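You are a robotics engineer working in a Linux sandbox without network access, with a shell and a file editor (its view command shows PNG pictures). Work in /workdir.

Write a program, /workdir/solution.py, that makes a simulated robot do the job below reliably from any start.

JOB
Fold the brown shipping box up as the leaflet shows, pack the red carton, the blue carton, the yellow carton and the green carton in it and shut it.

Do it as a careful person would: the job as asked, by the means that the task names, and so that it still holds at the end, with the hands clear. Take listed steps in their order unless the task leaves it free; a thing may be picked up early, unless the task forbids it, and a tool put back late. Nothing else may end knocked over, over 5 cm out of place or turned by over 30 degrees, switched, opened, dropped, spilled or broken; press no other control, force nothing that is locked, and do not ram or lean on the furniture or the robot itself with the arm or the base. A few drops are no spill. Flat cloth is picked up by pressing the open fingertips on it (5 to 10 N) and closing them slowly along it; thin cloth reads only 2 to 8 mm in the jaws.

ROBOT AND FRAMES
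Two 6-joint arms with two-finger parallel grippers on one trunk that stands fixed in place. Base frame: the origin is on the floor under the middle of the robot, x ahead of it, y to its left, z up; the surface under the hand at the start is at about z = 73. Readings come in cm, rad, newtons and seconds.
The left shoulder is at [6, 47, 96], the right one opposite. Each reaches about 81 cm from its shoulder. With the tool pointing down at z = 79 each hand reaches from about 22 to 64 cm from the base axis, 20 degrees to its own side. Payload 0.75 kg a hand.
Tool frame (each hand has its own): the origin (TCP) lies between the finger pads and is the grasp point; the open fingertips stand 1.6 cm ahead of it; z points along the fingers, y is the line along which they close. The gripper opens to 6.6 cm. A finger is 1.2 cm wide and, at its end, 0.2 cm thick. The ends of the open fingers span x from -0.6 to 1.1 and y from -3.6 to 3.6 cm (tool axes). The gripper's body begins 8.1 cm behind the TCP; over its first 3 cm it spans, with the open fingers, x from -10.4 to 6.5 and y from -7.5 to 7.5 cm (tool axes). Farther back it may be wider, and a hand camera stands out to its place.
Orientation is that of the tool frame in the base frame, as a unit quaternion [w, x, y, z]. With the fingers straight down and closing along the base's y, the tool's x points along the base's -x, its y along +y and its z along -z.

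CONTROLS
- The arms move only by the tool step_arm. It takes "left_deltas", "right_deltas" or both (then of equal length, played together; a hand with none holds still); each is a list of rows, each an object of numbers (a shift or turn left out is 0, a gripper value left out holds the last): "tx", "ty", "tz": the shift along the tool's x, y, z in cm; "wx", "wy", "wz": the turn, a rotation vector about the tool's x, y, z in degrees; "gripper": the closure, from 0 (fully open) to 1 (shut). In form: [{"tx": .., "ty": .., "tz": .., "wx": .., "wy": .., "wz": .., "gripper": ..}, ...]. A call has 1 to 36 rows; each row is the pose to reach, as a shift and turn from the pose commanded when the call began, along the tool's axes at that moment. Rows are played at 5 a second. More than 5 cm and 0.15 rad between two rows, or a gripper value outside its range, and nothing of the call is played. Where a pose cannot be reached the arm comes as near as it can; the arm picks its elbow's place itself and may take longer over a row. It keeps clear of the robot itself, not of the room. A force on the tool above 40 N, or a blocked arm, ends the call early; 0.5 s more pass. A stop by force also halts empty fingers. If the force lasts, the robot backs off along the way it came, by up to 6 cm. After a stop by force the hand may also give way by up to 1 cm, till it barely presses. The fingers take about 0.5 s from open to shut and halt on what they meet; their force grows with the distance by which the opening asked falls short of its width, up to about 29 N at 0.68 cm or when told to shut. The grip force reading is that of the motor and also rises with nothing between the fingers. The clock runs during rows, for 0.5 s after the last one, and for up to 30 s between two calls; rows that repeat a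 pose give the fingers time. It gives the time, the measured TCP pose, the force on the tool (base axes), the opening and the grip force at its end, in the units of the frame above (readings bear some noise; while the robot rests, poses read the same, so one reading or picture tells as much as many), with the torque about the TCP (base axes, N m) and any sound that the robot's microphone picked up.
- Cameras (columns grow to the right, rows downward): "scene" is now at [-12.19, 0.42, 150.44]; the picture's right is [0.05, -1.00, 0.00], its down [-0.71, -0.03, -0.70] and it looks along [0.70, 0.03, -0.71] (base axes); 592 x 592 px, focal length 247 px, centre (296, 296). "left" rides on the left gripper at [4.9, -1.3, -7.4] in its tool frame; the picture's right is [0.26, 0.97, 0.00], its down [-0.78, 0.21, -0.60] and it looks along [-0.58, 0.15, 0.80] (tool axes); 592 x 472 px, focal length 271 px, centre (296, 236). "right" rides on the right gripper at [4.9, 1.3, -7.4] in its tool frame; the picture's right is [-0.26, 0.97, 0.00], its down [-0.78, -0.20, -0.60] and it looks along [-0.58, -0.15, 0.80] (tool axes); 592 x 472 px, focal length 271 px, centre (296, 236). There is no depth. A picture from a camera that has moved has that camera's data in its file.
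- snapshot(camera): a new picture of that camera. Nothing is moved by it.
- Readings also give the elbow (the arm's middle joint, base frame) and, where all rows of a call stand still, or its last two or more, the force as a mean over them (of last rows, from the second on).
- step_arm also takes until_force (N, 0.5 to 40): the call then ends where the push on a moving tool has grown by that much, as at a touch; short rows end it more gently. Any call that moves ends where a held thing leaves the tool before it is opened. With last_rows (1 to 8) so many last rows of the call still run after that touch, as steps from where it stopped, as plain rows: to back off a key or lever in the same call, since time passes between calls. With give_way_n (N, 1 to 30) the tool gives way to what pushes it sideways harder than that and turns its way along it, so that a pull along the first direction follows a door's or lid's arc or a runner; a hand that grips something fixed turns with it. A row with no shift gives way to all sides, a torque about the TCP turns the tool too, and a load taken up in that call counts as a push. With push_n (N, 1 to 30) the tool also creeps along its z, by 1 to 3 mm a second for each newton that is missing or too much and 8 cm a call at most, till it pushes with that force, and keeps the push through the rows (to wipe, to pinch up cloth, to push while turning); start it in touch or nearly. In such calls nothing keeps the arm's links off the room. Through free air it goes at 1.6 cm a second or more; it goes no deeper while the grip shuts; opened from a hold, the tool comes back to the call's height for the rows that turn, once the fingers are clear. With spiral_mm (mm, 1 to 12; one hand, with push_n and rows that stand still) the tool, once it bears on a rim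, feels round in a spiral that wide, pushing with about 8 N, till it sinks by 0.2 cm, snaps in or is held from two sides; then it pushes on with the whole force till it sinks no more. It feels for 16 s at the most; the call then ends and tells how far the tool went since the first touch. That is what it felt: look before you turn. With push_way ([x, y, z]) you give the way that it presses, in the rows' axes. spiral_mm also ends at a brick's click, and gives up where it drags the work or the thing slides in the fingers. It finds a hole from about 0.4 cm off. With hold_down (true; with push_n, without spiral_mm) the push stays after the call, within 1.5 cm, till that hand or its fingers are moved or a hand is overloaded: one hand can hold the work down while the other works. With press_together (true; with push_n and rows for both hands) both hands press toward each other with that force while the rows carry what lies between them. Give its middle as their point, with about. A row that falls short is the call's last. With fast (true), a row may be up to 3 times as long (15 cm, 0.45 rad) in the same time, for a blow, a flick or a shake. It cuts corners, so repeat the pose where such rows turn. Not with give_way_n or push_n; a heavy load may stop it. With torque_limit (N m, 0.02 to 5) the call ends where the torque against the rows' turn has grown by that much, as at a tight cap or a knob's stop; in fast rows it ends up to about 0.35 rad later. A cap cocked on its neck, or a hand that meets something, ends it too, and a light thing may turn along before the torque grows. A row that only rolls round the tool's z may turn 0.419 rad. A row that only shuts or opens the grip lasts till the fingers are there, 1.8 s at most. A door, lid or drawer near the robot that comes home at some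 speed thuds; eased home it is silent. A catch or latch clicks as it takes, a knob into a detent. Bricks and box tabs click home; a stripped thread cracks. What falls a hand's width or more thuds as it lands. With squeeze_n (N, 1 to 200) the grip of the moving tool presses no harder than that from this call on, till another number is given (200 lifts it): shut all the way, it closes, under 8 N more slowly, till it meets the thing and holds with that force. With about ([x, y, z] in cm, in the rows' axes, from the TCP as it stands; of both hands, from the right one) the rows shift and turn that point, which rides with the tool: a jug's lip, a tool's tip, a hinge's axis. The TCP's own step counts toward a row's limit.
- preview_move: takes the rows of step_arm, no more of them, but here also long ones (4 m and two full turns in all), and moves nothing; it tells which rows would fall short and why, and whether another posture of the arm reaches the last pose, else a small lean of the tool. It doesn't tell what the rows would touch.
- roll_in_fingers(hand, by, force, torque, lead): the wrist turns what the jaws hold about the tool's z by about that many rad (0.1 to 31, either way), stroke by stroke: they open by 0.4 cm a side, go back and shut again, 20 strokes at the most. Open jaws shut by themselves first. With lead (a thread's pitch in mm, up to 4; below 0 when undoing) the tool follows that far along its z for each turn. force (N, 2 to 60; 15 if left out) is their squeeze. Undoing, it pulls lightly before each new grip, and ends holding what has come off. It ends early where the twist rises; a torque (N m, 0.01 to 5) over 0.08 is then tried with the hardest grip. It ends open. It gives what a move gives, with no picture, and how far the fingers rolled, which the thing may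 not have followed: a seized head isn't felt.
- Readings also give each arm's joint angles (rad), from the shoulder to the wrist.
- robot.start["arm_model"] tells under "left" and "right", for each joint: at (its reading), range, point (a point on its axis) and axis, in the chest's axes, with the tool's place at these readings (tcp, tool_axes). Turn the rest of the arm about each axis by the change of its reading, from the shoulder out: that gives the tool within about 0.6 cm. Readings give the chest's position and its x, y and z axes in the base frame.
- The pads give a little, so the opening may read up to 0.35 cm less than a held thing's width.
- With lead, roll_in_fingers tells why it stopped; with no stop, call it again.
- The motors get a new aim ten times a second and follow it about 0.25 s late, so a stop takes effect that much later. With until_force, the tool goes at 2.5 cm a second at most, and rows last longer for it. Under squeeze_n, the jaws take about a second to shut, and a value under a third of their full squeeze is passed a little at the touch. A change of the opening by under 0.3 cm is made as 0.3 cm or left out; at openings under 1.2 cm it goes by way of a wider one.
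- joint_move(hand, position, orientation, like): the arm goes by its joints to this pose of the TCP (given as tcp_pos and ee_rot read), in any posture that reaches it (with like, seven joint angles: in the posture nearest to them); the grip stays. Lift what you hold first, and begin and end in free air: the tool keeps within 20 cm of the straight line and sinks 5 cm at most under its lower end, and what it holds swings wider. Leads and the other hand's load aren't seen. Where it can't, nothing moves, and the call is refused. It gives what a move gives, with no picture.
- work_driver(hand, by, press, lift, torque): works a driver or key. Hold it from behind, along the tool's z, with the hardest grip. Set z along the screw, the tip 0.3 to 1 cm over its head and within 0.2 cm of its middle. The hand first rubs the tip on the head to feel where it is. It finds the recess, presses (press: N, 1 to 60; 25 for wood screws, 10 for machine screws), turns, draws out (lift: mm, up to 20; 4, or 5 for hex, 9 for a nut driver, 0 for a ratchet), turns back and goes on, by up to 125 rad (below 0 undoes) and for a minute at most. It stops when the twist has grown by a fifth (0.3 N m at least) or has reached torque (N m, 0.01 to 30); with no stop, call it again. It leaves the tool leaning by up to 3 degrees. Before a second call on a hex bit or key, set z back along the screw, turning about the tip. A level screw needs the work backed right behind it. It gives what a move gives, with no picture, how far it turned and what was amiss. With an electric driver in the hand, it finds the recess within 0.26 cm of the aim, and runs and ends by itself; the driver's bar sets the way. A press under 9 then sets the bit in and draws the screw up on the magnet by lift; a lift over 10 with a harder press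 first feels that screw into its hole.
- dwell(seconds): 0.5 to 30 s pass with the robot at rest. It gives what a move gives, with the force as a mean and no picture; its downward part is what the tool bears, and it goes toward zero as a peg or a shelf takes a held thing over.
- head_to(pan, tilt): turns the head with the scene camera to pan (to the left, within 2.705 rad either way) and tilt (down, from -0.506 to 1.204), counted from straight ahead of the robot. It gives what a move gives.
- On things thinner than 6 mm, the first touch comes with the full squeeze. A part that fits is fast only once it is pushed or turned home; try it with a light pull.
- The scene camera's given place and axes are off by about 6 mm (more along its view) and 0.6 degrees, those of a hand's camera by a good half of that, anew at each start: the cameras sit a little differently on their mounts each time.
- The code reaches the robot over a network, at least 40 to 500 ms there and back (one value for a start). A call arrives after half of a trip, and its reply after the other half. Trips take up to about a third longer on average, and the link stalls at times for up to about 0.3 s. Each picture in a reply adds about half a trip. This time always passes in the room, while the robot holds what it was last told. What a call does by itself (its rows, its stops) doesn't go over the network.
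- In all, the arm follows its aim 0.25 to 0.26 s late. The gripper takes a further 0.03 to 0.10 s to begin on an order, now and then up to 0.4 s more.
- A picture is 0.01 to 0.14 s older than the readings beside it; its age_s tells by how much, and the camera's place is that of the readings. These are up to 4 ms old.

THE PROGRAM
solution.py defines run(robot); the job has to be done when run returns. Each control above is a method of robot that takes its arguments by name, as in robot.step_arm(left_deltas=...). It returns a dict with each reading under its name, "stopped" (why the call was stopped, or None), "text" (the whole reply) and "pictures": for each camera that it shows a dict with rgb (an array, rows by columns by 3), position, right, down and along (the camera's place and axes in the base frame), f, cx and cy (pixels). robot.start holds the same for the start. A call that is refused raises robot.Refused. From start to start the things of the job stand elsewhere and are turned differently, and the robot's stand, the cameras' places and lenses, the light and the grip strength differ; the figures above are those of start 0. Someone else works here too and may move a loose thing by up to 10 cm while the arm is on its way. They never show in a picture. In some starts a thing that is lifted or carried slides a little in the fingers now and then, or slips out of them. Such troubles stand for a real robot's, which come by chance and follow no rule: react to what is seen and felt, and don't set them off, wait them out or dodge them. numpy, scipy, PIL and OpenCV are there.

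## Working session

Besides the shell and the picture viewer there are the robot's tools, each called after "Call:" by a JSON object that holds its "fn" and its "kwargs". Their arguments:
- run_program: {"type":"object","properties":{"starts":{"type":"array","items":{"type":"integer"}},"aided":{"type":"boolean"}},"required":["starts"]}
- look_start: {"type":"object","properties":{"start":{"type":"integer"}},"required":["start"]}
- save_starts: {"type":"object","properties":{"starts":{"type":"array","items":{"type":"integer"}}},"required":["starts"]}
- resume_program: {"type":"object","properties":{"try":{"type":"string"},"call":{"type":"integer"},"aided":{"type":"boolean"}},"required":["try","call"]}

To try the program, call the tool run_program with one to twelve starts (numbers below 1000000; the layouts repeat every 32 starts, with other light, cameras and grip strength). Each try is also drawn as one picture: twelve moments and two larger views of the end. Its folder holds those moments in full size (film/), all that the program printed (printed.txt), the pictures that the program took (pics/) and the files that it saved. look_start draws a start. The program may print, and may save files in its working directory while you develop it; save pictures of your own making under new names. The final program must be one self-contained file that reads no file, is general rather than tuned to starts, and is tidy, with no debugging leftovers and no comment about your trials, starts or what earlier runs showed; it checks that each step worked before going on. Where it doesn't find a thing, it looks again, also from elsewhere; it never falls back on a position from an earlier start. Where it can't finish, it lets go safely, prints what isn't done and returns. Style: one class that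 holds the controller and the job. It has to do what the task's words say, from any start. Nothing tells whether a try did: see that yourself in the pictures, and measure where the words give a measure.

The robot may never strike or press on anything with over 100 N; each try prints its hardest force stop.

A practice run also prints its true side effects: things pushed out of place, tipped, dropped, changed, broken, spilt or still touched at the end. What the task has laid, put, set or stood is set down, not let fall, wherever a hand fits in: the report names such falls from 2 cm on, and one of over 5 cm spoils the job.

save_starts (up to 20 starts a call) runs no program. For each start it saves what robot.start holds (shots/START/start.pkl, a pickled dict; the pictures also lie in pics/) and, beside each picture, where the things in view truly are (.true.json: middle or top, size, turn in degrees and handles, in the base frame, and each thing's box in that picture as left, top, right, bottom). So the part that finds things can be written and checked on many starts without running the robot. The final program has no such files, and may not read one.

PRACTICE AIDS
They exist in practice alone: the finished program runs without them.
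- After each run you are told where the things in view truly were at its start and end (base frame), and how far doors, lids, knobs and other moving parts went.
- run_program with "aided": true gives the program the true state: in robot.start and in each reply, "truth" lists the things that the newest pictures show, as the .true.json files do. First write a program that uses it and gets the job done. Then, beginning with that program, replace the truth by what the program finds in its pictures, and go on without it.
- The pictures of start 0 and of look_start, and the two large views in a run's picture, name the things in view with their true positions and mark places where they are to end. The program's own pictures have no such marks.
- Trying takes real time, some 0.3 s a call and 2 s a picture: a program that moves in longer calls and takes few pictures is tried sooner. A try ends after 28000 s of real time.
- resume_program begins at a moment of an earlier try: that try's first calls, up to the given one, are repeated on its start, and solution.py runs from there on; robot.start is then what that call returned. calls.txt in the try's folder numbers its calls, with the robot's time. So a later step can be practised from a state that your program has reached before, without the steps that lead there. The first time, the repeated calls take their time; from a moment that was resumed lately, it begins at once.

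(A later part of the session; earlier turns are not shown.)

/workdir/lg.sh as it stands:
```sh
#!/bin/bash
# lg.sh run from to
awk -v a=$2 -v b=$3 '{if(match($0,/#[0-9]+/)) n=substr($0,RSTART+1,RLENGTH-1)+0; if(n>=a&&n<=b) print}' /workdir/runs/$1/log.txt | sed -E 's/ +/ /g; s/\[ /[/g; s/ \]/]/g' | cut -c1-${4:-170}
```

Call:
{"fn": "resume_program", "kwargs": {"try": "079_start25", "call": 435, "aided": true}}

```text
start 25: the program ran to its end; ended at 1809 s after 343 calls; force stops 0; side effects: none; picture: runs/080_start25/film.png
truly, at the start (base frame, cm): brown shipping box middle [33.3, -10.3, 73.1], turned -167.0 degrees; red carton middle [27.6, 36.7, 74.2], turned 128.0 degrees; brown shipping box inside top [33.4, -10.4, 73.3], turned -167.0 degrees; blue carton middle [40.2, 16.7, 74.2], turned 78.0 degrees; yellow carton middle [27.1, -48.2, 73.9], turned 104.0 degrees; green carton middle [52.6, -44.4, 74.1], turned 17.0 degrees; brown shipping box lid middle [38.1, -30.3, 73.1], turned to 0.0 degrees (shut 90.0, open 0.0); brown shipping box back wall middle [35.8, -20.6, 73.1], turned to -0.0 degrees (shut 90.0, open 0.0); brown shipping box right lid wing middle [27.4, -33.2, 73.1], turned to 0.0 degrees (shut 90.0, open 0.0); brown shipping box right back ear middle [24.1, -23.3, 73.1], turned to 0.0 degrees (shut 90.0, open 0.0); brown shipping box lid flap middle [40.3, -39.7, 73.1], turned to 0.0 degrees (shut 90.0, open 0.0); brown shipping box left lid wing middle [48.9, -28.1, 73.1], turned to 0.0 degrees (shut 90.0, open 0.0); brown shipping box left back ear middle [47.5, -17.7, 73.1], turned to 0.0 degrees (shut 90.0, open 0.0); brown shipping box inner wall middle [29.6, 5.3, 73.1], turned to 0.0 degrees (shut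 90.0, open 0.0); brown shipping box wall top middle [30.3, 2.7, 73.1], turned to -0.0 degrees (shut 90.0, open 0.0); brown shipping box front wall middle [30.9, 0.0, 73.1], turned to -0.0 degrees (shut 90.0, open 0.0)
truly, at the end (base frame, cm): brown shipping box middle [40.0, 19.8, 73.1], turned -177.0 degrees; red carton middle [43.4, 22.1, 74.5], turned -86.0 degrees; brown shipping box inside top [40.0, 19.7, 73.3], turned -177.0 degrees; blue carton middle [37.2, 22.2, 74.5], turned -177.0 degrees; yellow carton middle [45.1, 18.1, 74.2], turned -164.0 degrees; green carton middle [36.7, 17.1, 74.4], turned 172.0 degrees; brown shipping box wall top middle [39.6, 27.7, 78.0], turned to 82.7 degrees (shut 90.0, open 0.0); brown shipping box front wall middle [39.6, 28.0, 75.6], turned to 89.4 degrees (shut 90.0, open 0.0); brown shipping box inner wall middle [39.7, 27.3, 75.7], turned to 96.4 degrees (shut 90.0, open 0.0); brown shipping box right side middle [30.4, 19.3, 75.6], turned to 89.1 degrees (shut 90.0, open 0.0); brown shipping box right back ear middle [33.5, 11.6, 75.6], turned to 89.3 degrees (shut 90.0, open 0.0); brown shipping box right lid wing middle [31.7, 5.9, 81.9], turned to 94.2 degrees (shut 90.0, open 0.0); brown shipping box left side middle [49.7, 20.3, 75.6], turned to 89.0 degrees (shut 90.0, open 0.0); brown shipping box lid flap middle [40.9, 4.1, 89.6], turned to 66.3 degrees (shut 90.0, open 0.0); brown shipping box left back ear middle [47.4, 12.5, 75.6], turned to 91.9 degrees (shut 90.0, open 0.0); brown shipping box lid middle [40.8, 4.7, 81.0], turned to 66.9 degrees (shut 90.0, open 0.0)
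truly, parts that move: brown shipping box lid turns from 90 (shut) to 0 (open) degrees: 0 at the start, -0.3 to 127.5 on the way, 66.9 at the end; brown shipping box back wall turns from 90 (shut) to 0 (open) degrees: -0 at the start, -0.2 to 9.1 on the way, 6.5 at the end; brown shipping box right lid wing turns from 90 (shut) to 0 (open) degrees: 0 at the start, 0 to 170 on the way, 94.2 at the end; brown shipping box right back ear turns from 90 (shut) to 0 (open) degrees: 0 at the start, 0 to 162.3 on the way, 89.3 at the end; brown shipping box lid flap turns from 90 (shut) to 0 (open) degrees: 0 at the start, 0 to 66.4 on the way, 66.3 at the end; brown shipping box left lid wing turns from 90 (shut) to 0 (open) degrees: 0 at the start, 0 to 169.7 on the way, 93.9 at the end; brown shipping box left back ear turns from 90 (shut) to 0 (open) degrees: 0 at the start, 0 to 92.4 on the way, 91.9 at the end; brown shipping box inner wall turns from 90 (shut) to 0 (open) degrees: 0 at the start, 0 to 97 on the way, 96.4 at the end
resumed 079_start25 at 435 stage 5
== 435 folding the wings and the flap t=1025 real 0 | [ 40.4   4.1 181. ] t0 fr=90 top=88 in=92 bk=5 lid=23? nW=89 nfe=90 nbe=80 nwg=65? fW=89 ffe=90 fbe=86 fwg=60?
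== 502 packing the cartons t=1196 real 262 | [ 36.8   2.9 188. ] t0 fr=89 top=86 in=93 bk=3 lid=7 flap=66? nW=89 nfe=90? nbe=81 nwg=94 fW=89 ffe=90? fbe=86 fwg=94?
== 590 shutting the lid t=1366 real 445 | [ 37.8   0.7 180. ] t0 fr=89 top=85 in=94 bk=3 lid=8 flap=66 nW=89? nfe=90 nbe=81 nwg=94 fW=89? ffe=90? fbe=86? fwg=94
Stopped, as shutting the lid did not succeed. Not done: shutting the lid.
end 778 real 1008 cpu 67 {'step_arm': array([272. , 841.5]), 'snapshot': array([65.  , 79.11]), 'dwell': array([ 6.  , 20.15])} | [ 40.   19.8 183. ] t0 fr=89 top=83 in=96 bk=6? lid=67? flap=66 nW=89 nfe=90? nbe=89 nwg=94 fW=89 ffe=90 fbe=92 fwg=94? | err [-0.53  0.16  0.41] fr=92/89 top=75/83 in=91/96 bk=19/6 lid=55/67 flap=89/66 nfe=85/90 nbe=81/89 nwg=98/94 ffe=85/90 fbe=84/92 fwg=99/94
```

```bash
cd /workdir; grep -hE "@@|==|TROUBLE|!!|^end" runs/080_start25/log.txt | cut -c1-200; ./lg.sh 080_start25 435 502 230 | sed -E 's/ (fr|in|nW|nfe|fW|ffe|fbe)=[-0-9\/]+\??//g' | grep -v "fit " | cut -c1-170
```

```text
== 435 folding the wings and the flap t=1025 real 0 | [ 40.4   4.1 181. ] t0 fr=90 top=88 in=92 bk=5 lid=23? nW=89 nfe=90 nbe=80 nwg=65? fW=89 ffe=90 fbe=86 fwg=60?
@@ 435 folding the flap | err [-0.4 -0.1  1. ] bk=19/5 lid=4/23 nfe=86/90 nbe=84/80 ffe=98/90 fwg=65/60
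@@ 445 bending the near wing in | err [-0.4  -0.01  0.12] lid=20/17 nfe=86/90 nbe=85/80 ffe=98/90 fwg=63/60
@@ 459 bending the far wing in | err [-0.49  0.04  0.43] bk=7/2 lid=0/5 flap=69/66 nfe=85/90 nbe=85/80 nwg=98/94 ffe=98/90
@@ 472 folding the near back ear | err [-0.47  0.06  0.55] bk=4/2 lid=3/5 flap=69/66 nfe=85/90 nbe=69/80 nwg=99/94 ffe=98/90 fbe=69/86
 @@ 472 moving the box | err [-0.47  0.06  0.55] bk=4/2 lid=3/5 flap=69/66 nfe=85/90 nbe=69/80 nwg=99/94 ffe=98/90 fbe=69/86
== 502 packing the cartons t=1196 real 262 | [ 36.8   2.9 188. ] t0 fr=89 top=86 in=93 bk=3 lid=7 flap=66? nW=89 nfe=90? nbe=81 nwg=94 fW=89 ffe=90? fbe=86 fwg=94?
@@ 502 moving the box | err [-0.25  0.04  0.6 ] in=90/93 nfe=82/90 nbe=86/81 ffe=98/90 fbe=71/86
@@ 526 packing the red carton | err [-0.13 -0.03 -0.24] in=90/94 lid=5/8 nfe=81/90 nbe=86/81 ffe=98/90 fbe=71/86
@@ 539 packing the blue carton | err [-0.1  -0.   -0.16] top=83/85 in=90/94 nfe=82/90 nbe=85/81 ffe=98/90 fbe=73/86
@@ 550 packing the blue carton | err [-0.09  0.   -0.15] top=82/85 in=90/94 flap=68/66 nfe=82/90 nbe=85/81 ffe=93/90 fbe=75/86
@@ 563 packing the yellow carton | err [-0.07 -0.1  -0.15] top=81/85 in=90/94 flap=68/66 nfe=82/90 nbe=85/81 fbe=77/86
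@@ 577 packing the green carton | err [-0.05 -0.09 -0.17] top=81/85 in=90/94 nfe=83/90 nbe=85/81 fW=92/89 fbe=78/86
== 590 shutting the lid t=1366 real 445 | [ 37.8   0.7 180. ] t0 fr=89 top=85 in=94 bk=3 lid=8 flap=66 nW=89? nfe=90 nbe=81 nwg=94 fW=89? ffe=90? fbe=86? fwg=94
@@ 590 shutting the lid | err [-0.04 -0.08 -0.18] top=80/85 in=90/94 nfe=83/90 nbe=85/81 fW=92/89 fbe=78/86
@@ 623 shutting the lid | err [-0.32  0.04  0.01] top=80/85 in=90/94 nW=94/89 nfe=84/90 nbe=85/90 ffe=85/90 fbe=79/92
 @@ 623 moving the box | err [-0.32  0.04  0.01] top=80/85 in=90/94 nW=94/89 nfe=84/90 nbe=85/90 ffe=85/90 fbe=79/92
@@ 654 shutting the lid | err [-0.41  0.01  0.8 ] top=79/84 in=90/95 bk=21/7 lid=49/67 flap=89/66 nfe=84/90 nbe=85/89 ffe=84/90 fbe=81/92
 @@ 654 moving the box | err [-0.41  0.01  0.8 ] top=79/84 in=90/95 bk=21/7 lid=49/67 flap=89/66 nfe=84/90 nbe=85/89 ffe=84/90 fbe=81/92
@@ 685 shutting the lid | err [-0.43  0.07  0.31] top=77/84 in=90/96 bk=20/7 lid=52/67 flap=89/66 nfe=84/90 nbe=84/89 nwg=98/94 ffe=85/90 fbe=83/92
 @@ 685 moving the box | err [-0.43  0.07  0.31] top=77/84 in=90/96 bk=20/7 lid=52/67 flap=89/66 nfe=84/90 nbe=84/89 nwg=98/94 ffe=85/90 fbe=83/92
@@ 716 shutting the lid | err [-0.53  0.03  0.54] top=77/83 in=90/96 bk=21/6 lid=49/67 flap=89/66 nfe=85/90 nbe=83/89 nwg=99/94 ffe=85/90 fbe=83/92 fwg=97/94
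 @@ 716 moving the box | err [-0.53  0.03  0.54] top=77/83 in=90/96 bk=21/6 lid=49/67 flap=89/66 nfe=85/90 nbe=83/89 nwg=99/94 ffe=85/90 fbe=83/92 fwg=97/94
@@ 747 shutting the lid | err [-0.58  0.07  0.65] fr=92/89 top=76/83 in=90/96 bk=21/6 lid=52/67 flap=89/66 nfe=85/90 nbe=82/89 nwg=98/94 ffe=85/90 fbe=83/92 fwg=98/94
 @@ 747 moving the box | err [-0.58  0.07  0.65] fr=92/89 top=76/83 in=90/96 bk=21/6 lid=52/67 flap=89/66 nfe=85/90 nbe=82/89 nwg=98/94 ffe=85/90 fbe=83/92 fwg=98/94
end 778 real 1008 cpu 67 {'step_arm': array([272. , 841.5]), 'snapshot': array([65.  , 79.11]), 'dwell': array([ 6.  , 20.15])} | [ 40.   19.8 183. ] t0 fr=89 top=83 in=96 bk=6? lid=67? flap=66 nW=89 
 #436 R4 [9.88 18.72 24.33] e[0.11 -0.11 -0.09] F[-3. -6. 0.] w6.5/0 | [40.4 4.1 181.] t0 top=88 bk=5 lid=23? nbe=80 nwg=65 fwg=60?
 #437 snap right | [40.4 4.1 181.] t0 top=88 bk=5 lid=23? nbe=80 nwg=65 fwg=60?
 -> err [-0.54 0.02 1.11] nbe=84/80 fwg=65/60
 > approach right
 option (0, 1) 0.1
 #438 R22 [-0.18 29.62 12.95] e[-0.18 -0.02 0.06] F[4. 0. 0.] w4.7/0 | [40.4 4.1 182.] t0 top=88 bk=5? lid=23 nbe=80? nwg=65 fwg=60
 #439 snap right | [40.4 4.1 182.] t0 top=88 bk=5? lid=23 nbe=80 nwg=65? fwg=60
 -> err [-0.63 -0.04 -0.02] nbe=84/80 fwg=63/60
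 #440 R4 [0.02 28.36 7.83] e[0.02 -0.04 0.09] F[-1. -0. 2.] w4.7/0 | [40.4 4.1 182.] t0 top=88 bk=5? lid=23 nbe=80? nwg=65 fwg=60
 #441 R6 [-0.17 27.25 8.48] e[-0.17 0.69 -0.06] F[3. 8. 4.] w0.4/6 | [40.4 4.2 182.] t0 top=88 bk=5? lid=27 flap=39 nbe=80? nwg=65 fwg=60
 #442 R35 [-0.06 25.79 10.28] e[-0.06 -0.04 0.1] F[-5. -4. -1.] w3.0/0 | [40.2 4.1 182.] t0 top=88 bk=5? lid=17 flap=66 nbe=80? nwg=65 fwg=60
 #443 R3 [-0.04 25.25 16.21] e[-0.04 0.04 0.06] F[1. 0. -2.] w3.0/0 | [40.2 4.1 182.] t0 top=88 bk=5? lid=17 flap=66 nbe=80? nwg=65 fwg=60
 > survey right back lid flap
 #444 R21 [9.74 18.82 24.52] e[-0.03 0. 0.1] F[-2. -4. -0.] w6.6/0 | [40.2 4.1 182.] t0 top=88 bk=5 lid=17? flap=66 nbe=80 nwg=65 fwg=60?
 #445 snap right | [40.2 4.1 182.] t0 top=88 bk=5 lid=17? flap=66 nbe=80 nwg=65 fwg=60?
 -> err [-0.4 -0.01 0.12] lid=20/17 nbe=85/80 fwg=63/60
@@ 445 bending the near wing in | err [-0.4 -0.01 0.12] lid=20/17 nbe=85/80 fwg=63/60
> overfold_wing near wing
 > survey right back lid
 #446 R2 [9.83 18.84 24.47] e[0.05 0.02 0.05] F[-1. -4. 0.] w6.6/0 | [40.2 4.1 182.] t0 top=88 bk=5 lid=17? flap=66 nbe=80 nwg=65 fwg=60?
 #447 snap right | [40.2 4.1 182.] t0 top=88 bk=5 lid=17? flap=66 nbe=80 nwg=65 fwg=60?
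 -> err [-0.45 -0.14 0.23] lid=21/17 nbe=85/80 fwg=64/60
 > bite right near wing 0 3.8 166
 > approach right
 option (12, 42) 0.23
 #448 R13 [8.21 21.41 11.99] e[-0.18 -0.1 -0.02] F[-1. -1. 2.] w6.6/0 | [40.2 4.1 182.] t0 top=88 bk=5? lid=17 flap=66 nbe=80 nwg=64 fwg=60?
 #449 R2 [8.22 21.47 8.64] e[-0.17 -0.03 0.2] F[-2. -1. 2.] w6.6/0 | [40.2 4.1 182.] t0 top=88 bk=5 lid=17 flap=66 nbe=80 nwg=64 fwg=60?
 #450 snap right | [40.2 4.1 182.] t0 top=88 bk=5? lid=17 flap=66 nbe=80? nwg=64 fwg=60?
 -> err [-0.38 -0.24 0.29] nbe=85/80 fwg=63/60
 #451 R7 [8.28 21.57 1.09] e[-0.1 0.07 0.06] F[0. 0. 3.] w6.6/0 | [40.2 4.1 182.] t0 top=88 bk=5? lid=5 flap=66 nbe=80? nwg=64 fwg=60?
 #452 R5 [8.3 21.62 0.29] e[-0.08 0.12 -0.14] F[-1. -1. 15.] w6.6/0 | [40.2 4.1 182.] t0 top=88 bk=5? flap=66 nbe=80? nwg=64 fwg=60?
 #453 R3 [7.67 21.6 0.24] e[-0.26 0.09 -0.19] F[4. 1. 11.] w5.1/1 | [40.2 4.1 182.] t0 top=88 bk=5? flap=66 nbe=80? nwg=73 fwg=60?
 #454 R33 [6.44 21.46 1.57] e[-0.14 -0.05 -0.15] F[11. 3. 19.] w3.8/0 | [40.2 4.1 182.] t0 top=88 bk=5? flap=66 nbe=80? nwg=120 fwg=60?
 #455 R19 [5.6 21.52 0.56] e[0.15 0.02 -0.22] F[10. 2. 12.] w0.6/4 | [40.2 4.2 182.] t0 top=88 flap=66 nbe=80? nwg=170 fwg=60?
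 #456 R23 [9.16 21.42 7.54] e[-0.03 -0.09 0.12] F[0. 0. -4.] w6.6/0 | [40.4 4.3 183.] t0 top=88 lid=5 flap=66 nbe=80? nwg=94 fwg=60?
 > survey right back lid near wing
 #457 R1 [9.1 21.37 8.12] e[-0.09 -0.14 0.12] F[1. 0. -3.] w6.6/0 | [40.4 4.3 183.] t0 top=88 lid=5 flap=66 nbe=80? nwg=94 fwg=60?
 #458 R13 [9.85 18.82 24.54] e[0.07 -0.01 0.12] F[-2. -5. -0.] w6.6/0 | [40.4 4.3 183.] t0 top=88 bk=2 lid=5? flap=66? nbe=80 nwg=94? fwg=60?
 #459 snap right | [40.4 4.3 183.] t0 top=88 bk=2 lid=5? flap=66 nbe=80 nwg=94 fwg=60?
 -> err [-0.49 0.04 0.43] bk=7/2 lid=0/5 flap=69/66 nbe=85/80 nwg=98/94
@@ 459 bending the far wing in | err [-0.49 0.04 0.43] bk=7/2 lid=0/5 flap=69/66 nbe=85/80 nwg=98/94
> overfold_wing far wing
 > survey right back lid
 #460 R2 [9.76 18.78 24.36] e[-0.02 -0.04 -0.06] F[3. 4. -0.] w6.6/0 | [40.4 4.3 183.] t0 top=88 bk=2 lid=5? flap=66 nbe=80 nwg=94 fwg=60?
 #461 snap right | [40.4 4.3 183.] t0 top=88 bk=2 lid=5? flap=66 nbe=80 nwg=94 fwg=60?
 -> err [-0.53 -0. 0.53] bk=6/2 lid=1/5 flap=69/66 nbe=85/80 nwg=99/94
 > bite right far wing 0 3.8 166
 > approach right
 option (6, 42) 0.25
 #462 R13 [-8.57 21.62 8.34] e[-0.06 0.12 -0.04] F[6. 3. 0.] w6.6/0 | [40.4 4.3 183.] t0 top=88 bk=2 lid=6 flap=66 nbe=80? nwg=94? fwg=60
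 #463 snap right | [40.4 4.3 183.] t0 top=88 bk=2? lid=6 flap=66 nbe=80? nwg=94? fwg=60
 -> err [-0.34 0.07 0.52] bk=5/2 lid=2/6 flap=68/66 nbe=85/80 nwg=99/94
 #464 R8 [-8.6 21.69 0.97] e[-0.09 0.19 -0.01] F[0. 1. 1.] w6.6/0 | [40.4 4.3 183.] t0 top=88 bk=2? lid=4 flap=66 nbe=80? nwg=94? fwg=60
 #465 R5 [-8.51 21.76 0.21] e[0.01 0.26 -0.16] F[-3. -1. 20.] w6.6/0 | [40.4 4.3 183.] t0 top=88 bk=2? flap=66 nbe=80? nwg=94? fwg=60
 #466 R3 [-7.5 21.86 0.18] e[0.56 0.35 -0.19] F[-5. -1. 9.] w5.1/0 | [40.4 4.3 183.] t0 top=88 flap=66 nbe=80? nwg=94? fwg=72
 #467 R34 [-6.34 21.79 1.39] e[0.4 0.29 -0.23] F[0. 3. 16.] w3.6/0 | [40.3 4.3 183.] t0 top=88 flap=66 nbe=80? nwg=94? fwg=121
 #468 R19 [-5.37 21.83 0.46] e[0.22 0.34 -0.25] F[2. 2. 14.] w0.6/20 | [40.3 4.3 182.] t0 top=88 flap=66 nbe=80? nwg=94? fwg=170
 #469 R23 [-9.45 21.7 7.39] e[-0.13 0.2 0.03] F[1. 1. -3.] w6.6/0 | [40.3 4.3 182.] t0 top=88 lid=5 flap=66 nbe=80? nwg=94? fwg=94
 > survey right back lid far wing
 #470 R1 [-9.44 21.74 8.11] e[-0.13 0.23 0.11] F[0. 1. -3.] w6.6/0 | [40.3 4.3 182.] t0 top=88 lid=5 flap=66 nbe=80? nwg=94? fwg=94
 #471 R13 [9.74 18.88 24.45] e[-0.03 0.06 0.04] F[-2. -5. -0.] w6.6/0 | [40.2 4.3 182.] t0 top=88 bk=2 lid=5? flap=66? nbe=80 nwg=94 fwg=94?
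 #472 snap right | [40.2 4.3 182.] t0 top=88 bk=2 lid=5? flap=66 nbe=80 nwg=94 fwg=94?
 -> err [-0.47 0.06 0.55] bk=4/2 lid=3/5 flap=69/66 nbe=85/80 nwg=99/94
@@ 472 folding the near back ear | err [-0.47 0.06 0.55] bk=4/2 lid=3/5 flap=69/66 nbe=69/80 nwg=99/94
> twist_ear near back ear
 @@ 472 moving the box | err [-0.47 0.06 0.55] bk=4/2 lid=3/5 flap=69/66 nbe=69/80 nwg=99/94
 > let_go left right
 #473 L5 [0.18 -7.62 1.92] e[0.06 -0.23 -0.09] F[-0. 1. -0.] w3.9/0 | [40.3 4.3 182.] t0 top=87 bk=2 lid=5? flap=66 nbe=80 nwg=94 fwg=94?
 #474 L3 [0.05 -7.36 7.98] e[-0.07 0.03 -0.03] F[0. -1. -3.] w3.9/0 | [40.3 4.3 182.] t0 top=87 bk=2 lid=5? flap=66 nbe=80 nwg=94 fwg=94?
 #475 L12 [8.55 -28.94 19.05] e[0.1 0.11 0.05] F[-4. 3. 0.] w6.6/0 | [40.3 4.3 182.] t0 top=87 bk=2 lid=5 flap=66 nbe=80 nwg=94 fwg=94
 #476 R13 [11.3 36.85 19.18] e[-0.08 -0.04 0.18] F[-4. -4. -0.] w6.6/0 | [40.3 4.3 182.] t0 top=87 bk=2 lid=5 flap=66 nbe=80 nwg=94 fwg=94
 > let_go left right
 > grip_wall left [-0. -7.8 -0.] [1. 0. 0.]
 > approach left 0.14
 option (0, 1) 0.41
 #477 L13 [-0.11 -7.69 7.88] e[-0.11 0.11 -0.12] F[4. -4. 1.] w4.0/0 | [40.3 4.3 182.] t0 top=87 bk=2 lid=5? flap=66 nbe=80 nwg=94 fwg=94?
 #478 snap left | [40.3 4.3 182.] t0 top=87 bk=2 lid=5? flap=66 nbe=80 nwg=94 fwg=94?
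 -> err [-0.62 0.01 0.35] top=90/87 bk=4/2 lid=3/5 flap=69/66 nbe=69/80 nwg=99/94
 #479 L4 [0.36 -7.78 2.] e[0.36 0.02 -0.] F[-1. -0. 2.] w4.0/0 | [40.3 4.3 182.] t0 top=87 bk=2 lid=5? flap=66 nbe=80 nwg=94 fwg=94?
 #480 L1 [0.31 -7.72 1.88] e[0.31 0.08 -0.12] F[-2. 0. 7.] w0.8/33 | [40.3 4.3 182.] t0 top=87 bk=2 lid=5? flap=66 nbe=80 nwg=94 fwg=94?
 #481 L3 [0.31 -7.72 1.88] e[0.31 0.08 -0.12] F[-0. 1. 14.] w0.8/33 | [40.3 4.3 182.] t0 top=87 bk=2 lid=5? flap=66 nbe=80 nwg=94 fwg=94?
 > slide left [37.3 0.6 177.]
 #482 L11 [1.82 -4.4 1.86] e[0.02 -0.24 -0.14] F[5. -7. 13.] w0.8/33 | [38.2 0.8 177.] t0 top=87 bk=2 lid=5? flap=66 nbe=80 nwg=94 fwg=94?
 > let_go left
 #483 L5 [0.04 -7.84 1.86] e[0.04 -0.04 -0.14] F[4. -5. 2.] w3.9/0 | [38.2 0.8 177.] t0 top=86 bk=2 lid=5? flap=66 nbe=80 nwg=94 fwg=94?
 #484 L3 [0.04 -7.75 7.98] e[0.04 0.05 -0.02] F[0. -0. -2.] w3.9/0 | [38.2 0.8 177.] t0 top=86 bk=2 lid=5? flap=66 nbe=80 nwg=94 fwg=94?
 #485 L12 [8.98 -32.07 19.1] e[-0.01 -0.09 0.1] F[-4. 3. -0.] w6.6/0 | [38.2 0.8 177.] t0 top=86 bk=2 lid=6 flap=66 nbe=80 nwg=94 fwg=94
 > survey left
 #486 L21 [0.43 2.83 23.82] e[0.09 -0.11 -0.04] F[4. -5. -0.] w6.6/0 | [38.2 0.8 177.] t0 top=86 bk=2? lid=6 flap=66 nbe=80 nwg=94 fwg=94?
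 #487 snap left | [38.2 0.8 177.] t0 top=86 bk=2? lid=6 flap=66 nbe=80 nwg=94 fwg=94?
 -> err [-0.23 0.13 0.09] lid=3/6 flap=68/66 nbe=69/80
 > hold_down left -11.5 6
 > let_go left right
 #488 L21 [9.48 -31.68 19.04] e[-0.11 -0.06 0.04] F[-4. 3. -0.] w6.6/0 | [38.2 0.8 177.] t0 top=86 bk=2 lid=6 flap=66 nbe=80 nwg=94 fwg=94
 > approach left 0.12
 option (38, 1) 0.53
 #489 L8 [-0.02 -11.6 8.63] e[-0.02 -0.09 -0.01] F[2. -2. 2.] w5.9/0 | [38.2 0.8 177.] t0 top=86 bk=2? lid=6 flap=66 nbe=80 nwg=94 fwg=94?
 #490 snap left | [38.2 0.8 177.] t0 top=86 bk=2? lid=6 flap=66 nbe=80 nwg=94 fwg=94?
 -> err [-0.22 0.2 0.33] lid=4/6 flap=68/66 nbe=68/80
 #491 L13 [0.2 -11.6 -0.02] e[0.19 -0.09 -0.66] F[1. -1. 18.] w5.9/2 | [38.2 0.8 177.] t0 top=86 bk=2 lid=6? flap=66 nbe=80 nwg=94 fwg=94?
 > approach right
 option (0, -1) 0.25
 #492 R15 [5.62 9.58 8.07] e[-0.1 0.09 0.07] F[3. 4. 1.] w4.0/0 | [38.2 0.8 177.] t0 top=86 bk=2 lid=6 flap=66? nbe=80 nwg=94 fwg=94?
 #493 R1 [5.48 9.33 8.03] e[-0.24 -0.16 0.27] F[1. 1. 1.] w4.0/0 | [38.2 0.8 177.] t0 top=86 bk=2 lid=6 flap=66? nbe=80 nwg=94 fwg=94?
 #494 snap right | [38.2 0.8 177.] t0 top=86 bk=2 lid=6 flap=66? nbe=80 nwg=94 fwg=94?
 -> err [-0.22 0.21 0.43] nbe=68/80
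 #495 R4 [5.71 9.42 2.78] e[-0. -0.06 0.02] F[-1. -2. 2.] w4.0/0 | [38.2 0.8 177.] t0 top=86 bk=2 lid=6 flap=66? nbe=80 nwg=94 fwg=94?
 #496 R2 [5.83 9.55 2.54] e[0.12 0.06 -0.22] F[-0. -1. 6.] w0.2/33 | [38.2 0.8 177.] t0 top=86 bk=2 lid=6 flap=66? nbe=68 nwg=94 fwg=94?
 #497 R24 [7.66 3.79 2.87] e[-0.19 -0.05 0.23] F[2. 6. 3.] w0.2/33 | [36.8 2.9 188.] t2 top=86 bk=2 lid=6 flap=66? nbe=142 nwg=94 fwg=94?
 #498 | [36.9 3. 188.] t1 top=86 bk=2 lid=6 flap=66? nbe=143 nwg=94 fwg=94?
 #499 R13 [5.23 7.73 2.81] e[-0.16 -0.07 0.04] F[-4. -5. -3.] w3.0/0 | [36.8 2.9 188.] t0 top=86 bk=3 lid=7 flap=66? nbe=81 nwg=94 fwg=94?
 #500 R3 [5.22 7.92 7.77] e[-0.16 0.12 -0.01] F[-0. 1. -2.] w3.0/0 | [36.8 2.9 188.] t0 top=86 bk=3 lid=7 flap=66? nbe=81 nwg=94 fwg=94?
 > survey right near back ear
 #501 R23 [1.05 -0.55 24.03] e[-0.07 -0.08 0.04] F[-1. -2. 3.] w6.6/0 | [36.8 2.9 188.] t0 top=86 bk=3 lid=7 flap=66? nbe=81 nwg=94 fwg=94?
 #502 snap right | [36.8 2.9 188.] t0 top=86 bk=3 lid=7 flap=66? nbe=81 nwg=94 fwg=94?
 -> err [-0.25 0.04 0.6] nbe=86/81
== 502 packing the cartons t=1196 real 262 | [36.8 2.9 188.] t0 top=86 bk=3 lid=7 flap=66? nbe=81 nwg=94 fwg=94?
@@ 502 moving the box | err [-0.25 0.04 0.6] nbe=86/81
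> let_go left right
```

View /workdir/runs/080_start25/film.png

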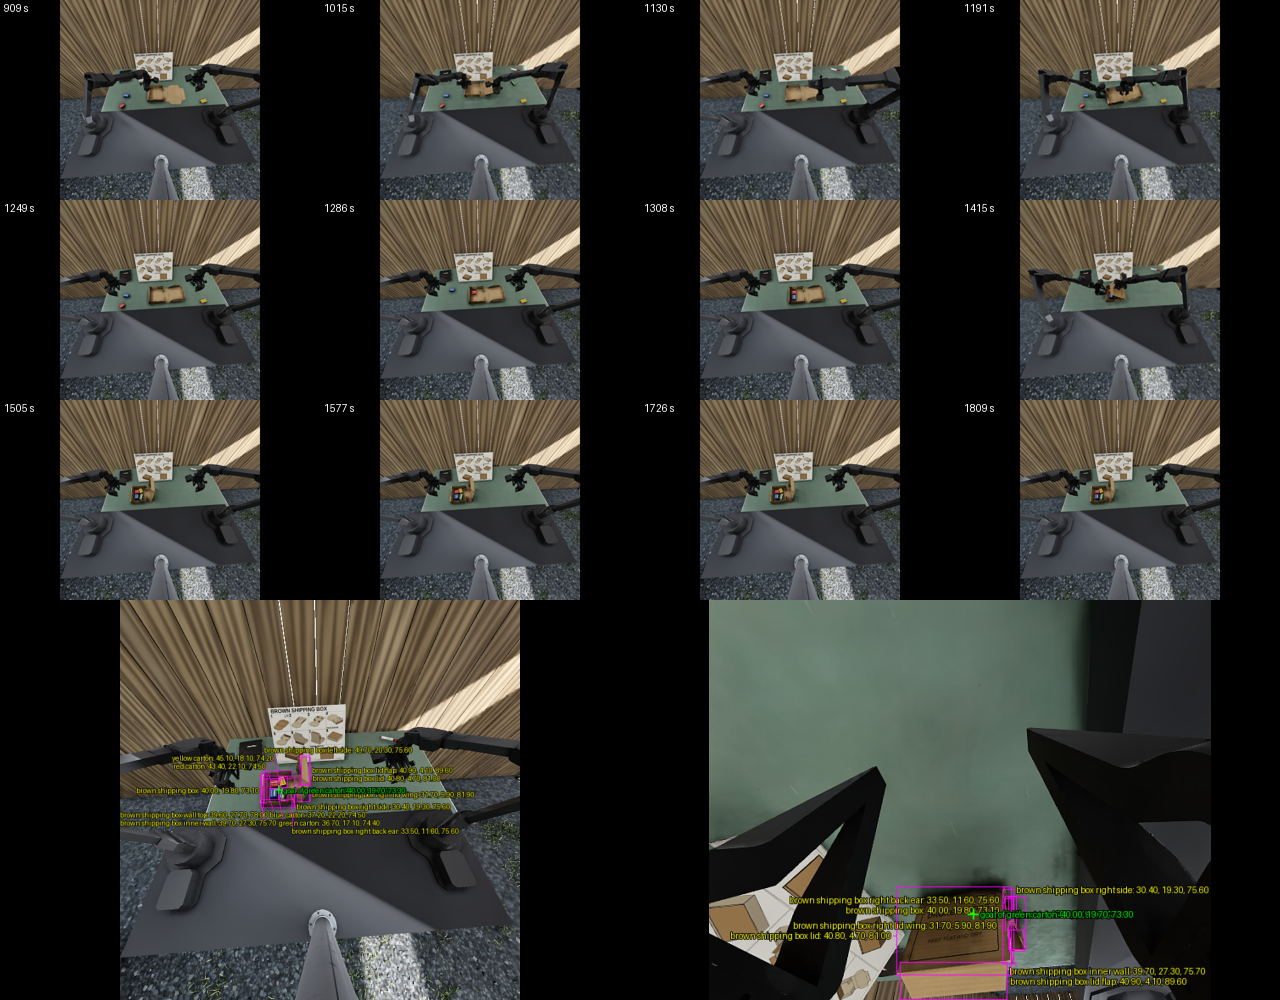

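```bash
cd /workdir && ./lg.sh 080_start25 526 590 230 | sed -E 's/ (fr|in|top|nW|nfe|fW|ffe|fbe|nbe|nwg|fwg|flap|bk|lid)=[-0-9\/]+\??//g' | grep -v "fit " | cut -c1-140
```

```text
 #526 R13 [7.32 33.53 19.24] e[-0.21 -0.07 0.24] F[-4. -2. 1.] w6.6/0 | [37.8 0.6 180.] t0
@@ 526 packing the red carton | err [-0.13 -0.03 -0.24]
#527 snap scene | [37.8 0.6 180.] t0
 -> err [-0.1 -0. -0.16]
> let_go left right
> move_carton red [41.1 3.19] [179.84 269.84 359.84 449.84] 0.3
 option ((0, 0, 1), np.float64(179.84440443172153)) 0.18
 #528 L8 [10.59 -35.27 9.72] e[-0.08 -0.09 -0.08] F[-0. 1. 2.] w6.6/0 | [37.8 0.6 180.] t0
 #529 snap left | [37.8 0.6 180.] t0
 red 0.98 [27.21 36.67 37.51] true [27.6, 36.7, 74.2] 128.0 t0
 option ((0, 0, 1), np.float64(179.84440443172153)) 0.18
 #530 L2 [10.46 -36.05 9.74] e[-0.13 -0. -0.06] F[-3. 2. -1.] w6.6/0 | [37.8 0.6 180.] t0
 #531 L5 [10.47 -36.13 0.81] e[-0.11 -0.08 0.01] F[-1. 1. 3.] w6.6/0 | [37.8 0.6 180.] t0
 #532 L1 [10.52 -36.15 0.64] e[-0.07 -0.1 -0.16] F[-3. 0. 3.] w4.3/16 | [37.8 0.6 180.] t0
 #533 L2 [10.55 -36.12 3.99] e[-0.04 -0.07 -0.01] F[1. 0. -4.] w4.3/17 | [37.8 0.6 180.] t0
 #534 L27 [-3.37 -2.67 6.69] e[0.03 -0.07 -0.11] F[6. -7. 0.] w4.3/16 | [37.8 0.6 180.] t0
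 #535 L4 [-3.18 -2.55 0.96] e[0.22 0.05 -0.14] F[-1. 2. 4.] w4.3/16 | [37.8 0.6 180.] t0
 #536 L1 [-3.16 -2.57 0.84] e[0.24 0.03 -0.26] F[-1. 0. 2.] w5.3/0 | [37.8 0.6 180.] t0
 #537 L5 [-3.38 -2.47 9.84] e[0.02 0.13 0.04] F[1. -1. -2.] w5.3/0 | [37.8 0.6 180.] t0
 #538 snap left | [37.8 0.6 180.] t0
 red 0.94 [41.08 3.19 0.37] true [41.3, 3.2, 74.5] -90.0 t0
 #539 L12 [7.82 -32.46 19.14] e[0.03 -0.08 0.14] F[-4. 3. 1.] w6.6/0 | [37.8 0.6 180.] t0
@@ 539 packing the blue carton | err [-0.1 -0. -0.16]
#540 snap scene | [37.8 0.6 180.] t0
 -> err [-0.09 0. -0.15]
> let_go left right
> move_carton blue [34.72 3.41] [179.85 359.85] 0.3
 option ((0, 0, 1), np.float64(179.85396969365334)) 0.33
 #541 L5 [-1.38 -32.67 9.73] e[-0.01 -0.04 -0.07] F[4. -1. 1.] w5.9/0 | [37.8 0.6 180.] t0
 #542 snap left | [37.8 0.6 180.] t0
 blue 0.97 [39.32 34.07 78.44] true [39.8, 34.0, 74.2] 78.0 t0
 option ((0, 0, 1), np.float64(179.85396969365334)) 0.33
 #543 L2 [-1.5 -33.55 9.6] e[0.01 -0.07 -0.2] F[-5. 3. -1.] w5.9/0 | [37.8 0.6 180.] t0
 #544 L5 [-1.48 -33.45 0.9] e[0.03 0.03 0.1] F[-2. -0. 2.] w5.9/0 | [37.8 0.6 180.] t0
 #545 L1 [-1.31 -33.57 0.61] e[0.21 -0.09 -0.19] F[-0. -0. 2.] w0.0/18 | [37.8 0.6 180.] t0
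 > let_go left
 #546 L3 [-1.31 -33.58 0.62] e[0.21 -0.11 -0.18] F[0. 0. 3.] w4.0/0 | [37.8 0.6 180.] t0
 #547 L3 [-1.63 -33.53 6.64] e[-0.11 -0.05 -0.16] F[0. -1. -3.] w4.0/0 | [37.8 0.6 180.] t0
 #548 L1 [-1.55 -33.6 7.86] e[-0.04 -0.12 -0.14] F[1. 0. -5.] w4.0/0 | [37.8 0.6 180.] t0
 #549 L6 [7.87 -32.58 18.92] e[0.07 -0.2 -0.08] F[-4. 2. -1.] w6.6/0 | [37.8 0.6 180.] t0
 > find_cartons
 #550 snap scene | [37.8 0.6 180.] t0
 blue 0.88 [46.75 27.89 74.79] true [47.3, 28.4, 74.2] 79.0 t0
@@ 550 packing the blue carton | err [-0.09 0. -0.15]
#551 snap scene | [37.8 0.6 180.] t0
 -> err [-0.07 -0. -0.15]
> let_go left right
> move_carton blue [34.74 3.41] [179.85 359.85] 0.3
 option ((0, 0, 1), np.float64(179.85108444825477)) 0.33
 #552 L7 [-8.98 -27.33 10.01] e[-0.04 -0.01 0.21] F[5. -2. 1.] w5.9/0 | [37.8 0.6 180.] t0
 #553 snap left | [37.8 0.6 180.] t0
 blue 0.98 [46.92 28.62 78.42] true [47.3, 28.4, 74.2] 79.0 t0
 option ((0, 0, 1), np.float64(179.85108444825477)) 0.33
 #554 L2 [-9.22 -28.05 9.91] e[-0.11 -0.01 0.1] F[-5. 2. -2.] w5.9/0 | [37.8 0.6 180.] t0
 #555 L5 [-9.05 -28.14 0.68] e[0.07 -0.1 -0.12] F[-1. -0. 2.] w5.9/0 | [37.8 0.6 180.] t0
 #556 L1 [-9.11 -28.21 0.66] e[0.01 -0.17 -0.14] F[2. -0. 3.] w3.7/16 | [37.8 0.6 180.] t0
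 #557 L2 [-9.16 -28.19 4.01] e[-0.04 -0.15 0.01] F[1. -0. -3.] w3.7/15 | [37.8 0.6 180.] t0
 #558 L23 [2.96 -2.8 6.66] e[-0.04 -0. -0.15] F[3. -7. -0.] w3.7/16 | [37.8 0.6 180.] t0
 #559 L4 [3.09 -2.82 1.13] e[0.09 -0.02 0.03] F[-1. -1. 5.] w3.7/15 | [37.8 0.6 180.] t0
 #560 L1 [3.11 -3.02 0.72] e[0.11 -0.22 -0.38] F[2. -3. 1.] w4.7/0 | [37.8 0.6 180.] t0
 #561 L4 [2.83 -2.61 9.96] e[-0.17 0.19 0.16] F[-1. 2. -2.] w4.7/0 | [37.8 0.7 180.] t0
 #562 snap left | [37.8 0.7 180.] t0
 blue 0.95 [35.03 3.49 0.1] true [35.1, 3.6, 74.5] -180.0 t0
 #563 L12 [7.81 -32.29 18.89] e[-0.01 0.1 -0.11] F[-3. 3. 0.] w6.6/0 | [37.8 0.7 180.] t0
@@ 563 packing the yellow carton | err [-0.07 -0.1 -0.15]
#564 snap scene | [37.8 0.7 180.] t0
 -> err [-0.05 -0.09 -0.17]
> let_go left right
> move_carton yellow [42.04 -2.3] [179.83 359.83] 0.3
 option ((0, 12, 1), np.float64(179.8343122915945)) 0.22
 #565 R21 [10.04 48.68 9.99] e[-0.06 -0.07 0.07] F[-1. -1. 3.] w5.6/0 | [37.8 0.7 180.] t0
 #566 snap right | [37.8 0.7 180.] t0
 yellow 0.95 [27.26 -47.96 104.71] true [27.1, -48.2, 73.9] 104.0 t0
 option ((0, 12, 1), np.float64(179.8343122915945)) 0.22
 #567 R2 [10.24 48.51 10.05] e[-0.1 -0.1 0.14] F[-5. 1. -1.] w5.6/0 | [37.8 0.7 180.] t0
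 #568 R5 [10.2 48.52 1.05] e[-0.14 -0.09 0.13] F[-2. -0. 2.] w5.6/0 | [37.8 0.7 180.] t0
 #569 R1 [10.17 48.49 0.97] e[-0.17 -0.12 0.06] F[-2. -0. 3.] w3.3/14 | [37.8 0.7 180.] t0
 #570 R2 [10.15 48.51 4.17] e[-0.19 -0.1 0.06] F[0. -0. -4.] w3.3/14 | [37.8 0.7 180.] t0
 #571 R36 [-3.47 5.66 6.6] e[0.83 2.76 -0.05] F[4. 6. 0.] w3.3/14 | [37.8 0.7 180.] t0
 #572 R2 [-4.38 3.11 6.62] e[-0.08 0.21 -0.03] F[5. 6. 0.] w3.3/15 | [37.8 0.7 180.] t0
 #573 R4 [-4.26 2.97 1.3] e[0.04 0.07 0.08] F[-1. -0. 4.] w3.3/15 | [37.8 0.7 180.] t0
 #574 R1 [-4.3 2.88 1.28] e[-0. -0.02 0.06] F[-1. -2. 2.] w4.3/0 | [37.8 0.7 180.] t0
 #575 R5 [-4.28 2.98 9.99] e[0.02 0.08 0.07] F[1. 0. -2.] w4.3/0 | [37.8 0.7 180.] t0
 #576 snap right | [37.8 0.7 180.] t0
 yellow 0.94 [42.56 -2.34 -1.43] true [42.6, -2.4, 74.2] 179.0 t0
 #577 R12 [7.58 33.45 19.24] e[-0.08 -0.18 0.24] F[-4. -3. 0.] w6.6/0 | [37.8 0.7 180.] t0
@@ 577 packing the green carton | err [-0.05 -0.09 -0.17]
#578 snap scene | [37.8 0.7 180.] t0
 -> err [-0.04 -0.08 -0.18]
> let_go left right
> move_carton green [34.25 -2.37] [179.82 359.82] 0.3
 option ((0, 0, 1), np.float64(179.82302030916244)) 0.17
 #579 R28 [-15.26 44.62 9.8] e[-0.16 -0.04 0.] F[6. -0. -0.] w5.0/0 | [37.8 0.7 180.] t0
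 #580 snap right | [37.8 0.7 180.] t0
 green 0.95 [52.77 -44.04 17.99] true [52.6, -44.4, 74.1] 17.0 t0
 option ((0, 0, 1), np.float64(179.82302030916244)) 0.16
 #581 R2 [-15.33 44.66 9.88] e[-0.19 0.04 0.08] F[4. 1. 0.] w5.0/0 | [37.8 0.7 180.] t0
 #582 R5 [-15.2 44.64 0.95] e[-0.05 0.02 0.15] F[-1. -1. 1.] w5.0/0 | [37.8 0.7 180.] t0
 #583 R1 [-14.99 44.65 0.62] e[0.16 0.03 -0.18] F[0. -1. 1.] w2.7/15 | [37.8 0.7 180.] t0
 #584 R2 [-15.11 44.64 4.11] e[0.04 0.02 0.11] F[1. -1. -3.] w2.7/15 | [37.8 0.7 180.] t0
 #585 R36 [3.37 3. 6.68] e[-0.13 0. 0.14] F[4. 8. 1.] w2.7/15 | [37.8 0.7 180.] t0
 #586 R4 [3.5 3.02 1.16] e[0. 0.02 0.06] F[-2. -2. 1.] w2.7/15 | [37.8 0.7 180.] t0
 #587 R1 [3.5 3.02 0.97] e[0. 0.02 -0.13] F[-1. -3. 1.] w3.7/0 | [37.8 0.7 180.] t0
 #588 R4 [3.38 2.89 9.86] e[-0.12 -0.11 0.06] F[1. 2. -2.] w3.7/0 | [37.8 0.7 180.] t0
 #589 snap right | [37.8 0.7 180.] t0
 green 0.97 [34.14 -2.37 0.08] true [34.4, -2.3, 74.4] 179.0 t0
 #590 R12 [7.51 33.65 19.16] e[-0.14 0. 0.16] F[-4. -2. -0.] w6.6/0 | [37.8 0.7 180.] t0
== 590 shutting the lid t=1366 real 445 | [37.8 0.7 180.] t0
@@ 590 shutting the lid | err [-0.04 -0.08 -0.18]
> stand_lid_up
 > let_go left right
 > grip_wall left [-0. -7.8 -0.] [1. 0. 0.]
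 > approach left 0.14
 option (0, 1) 0.41
```

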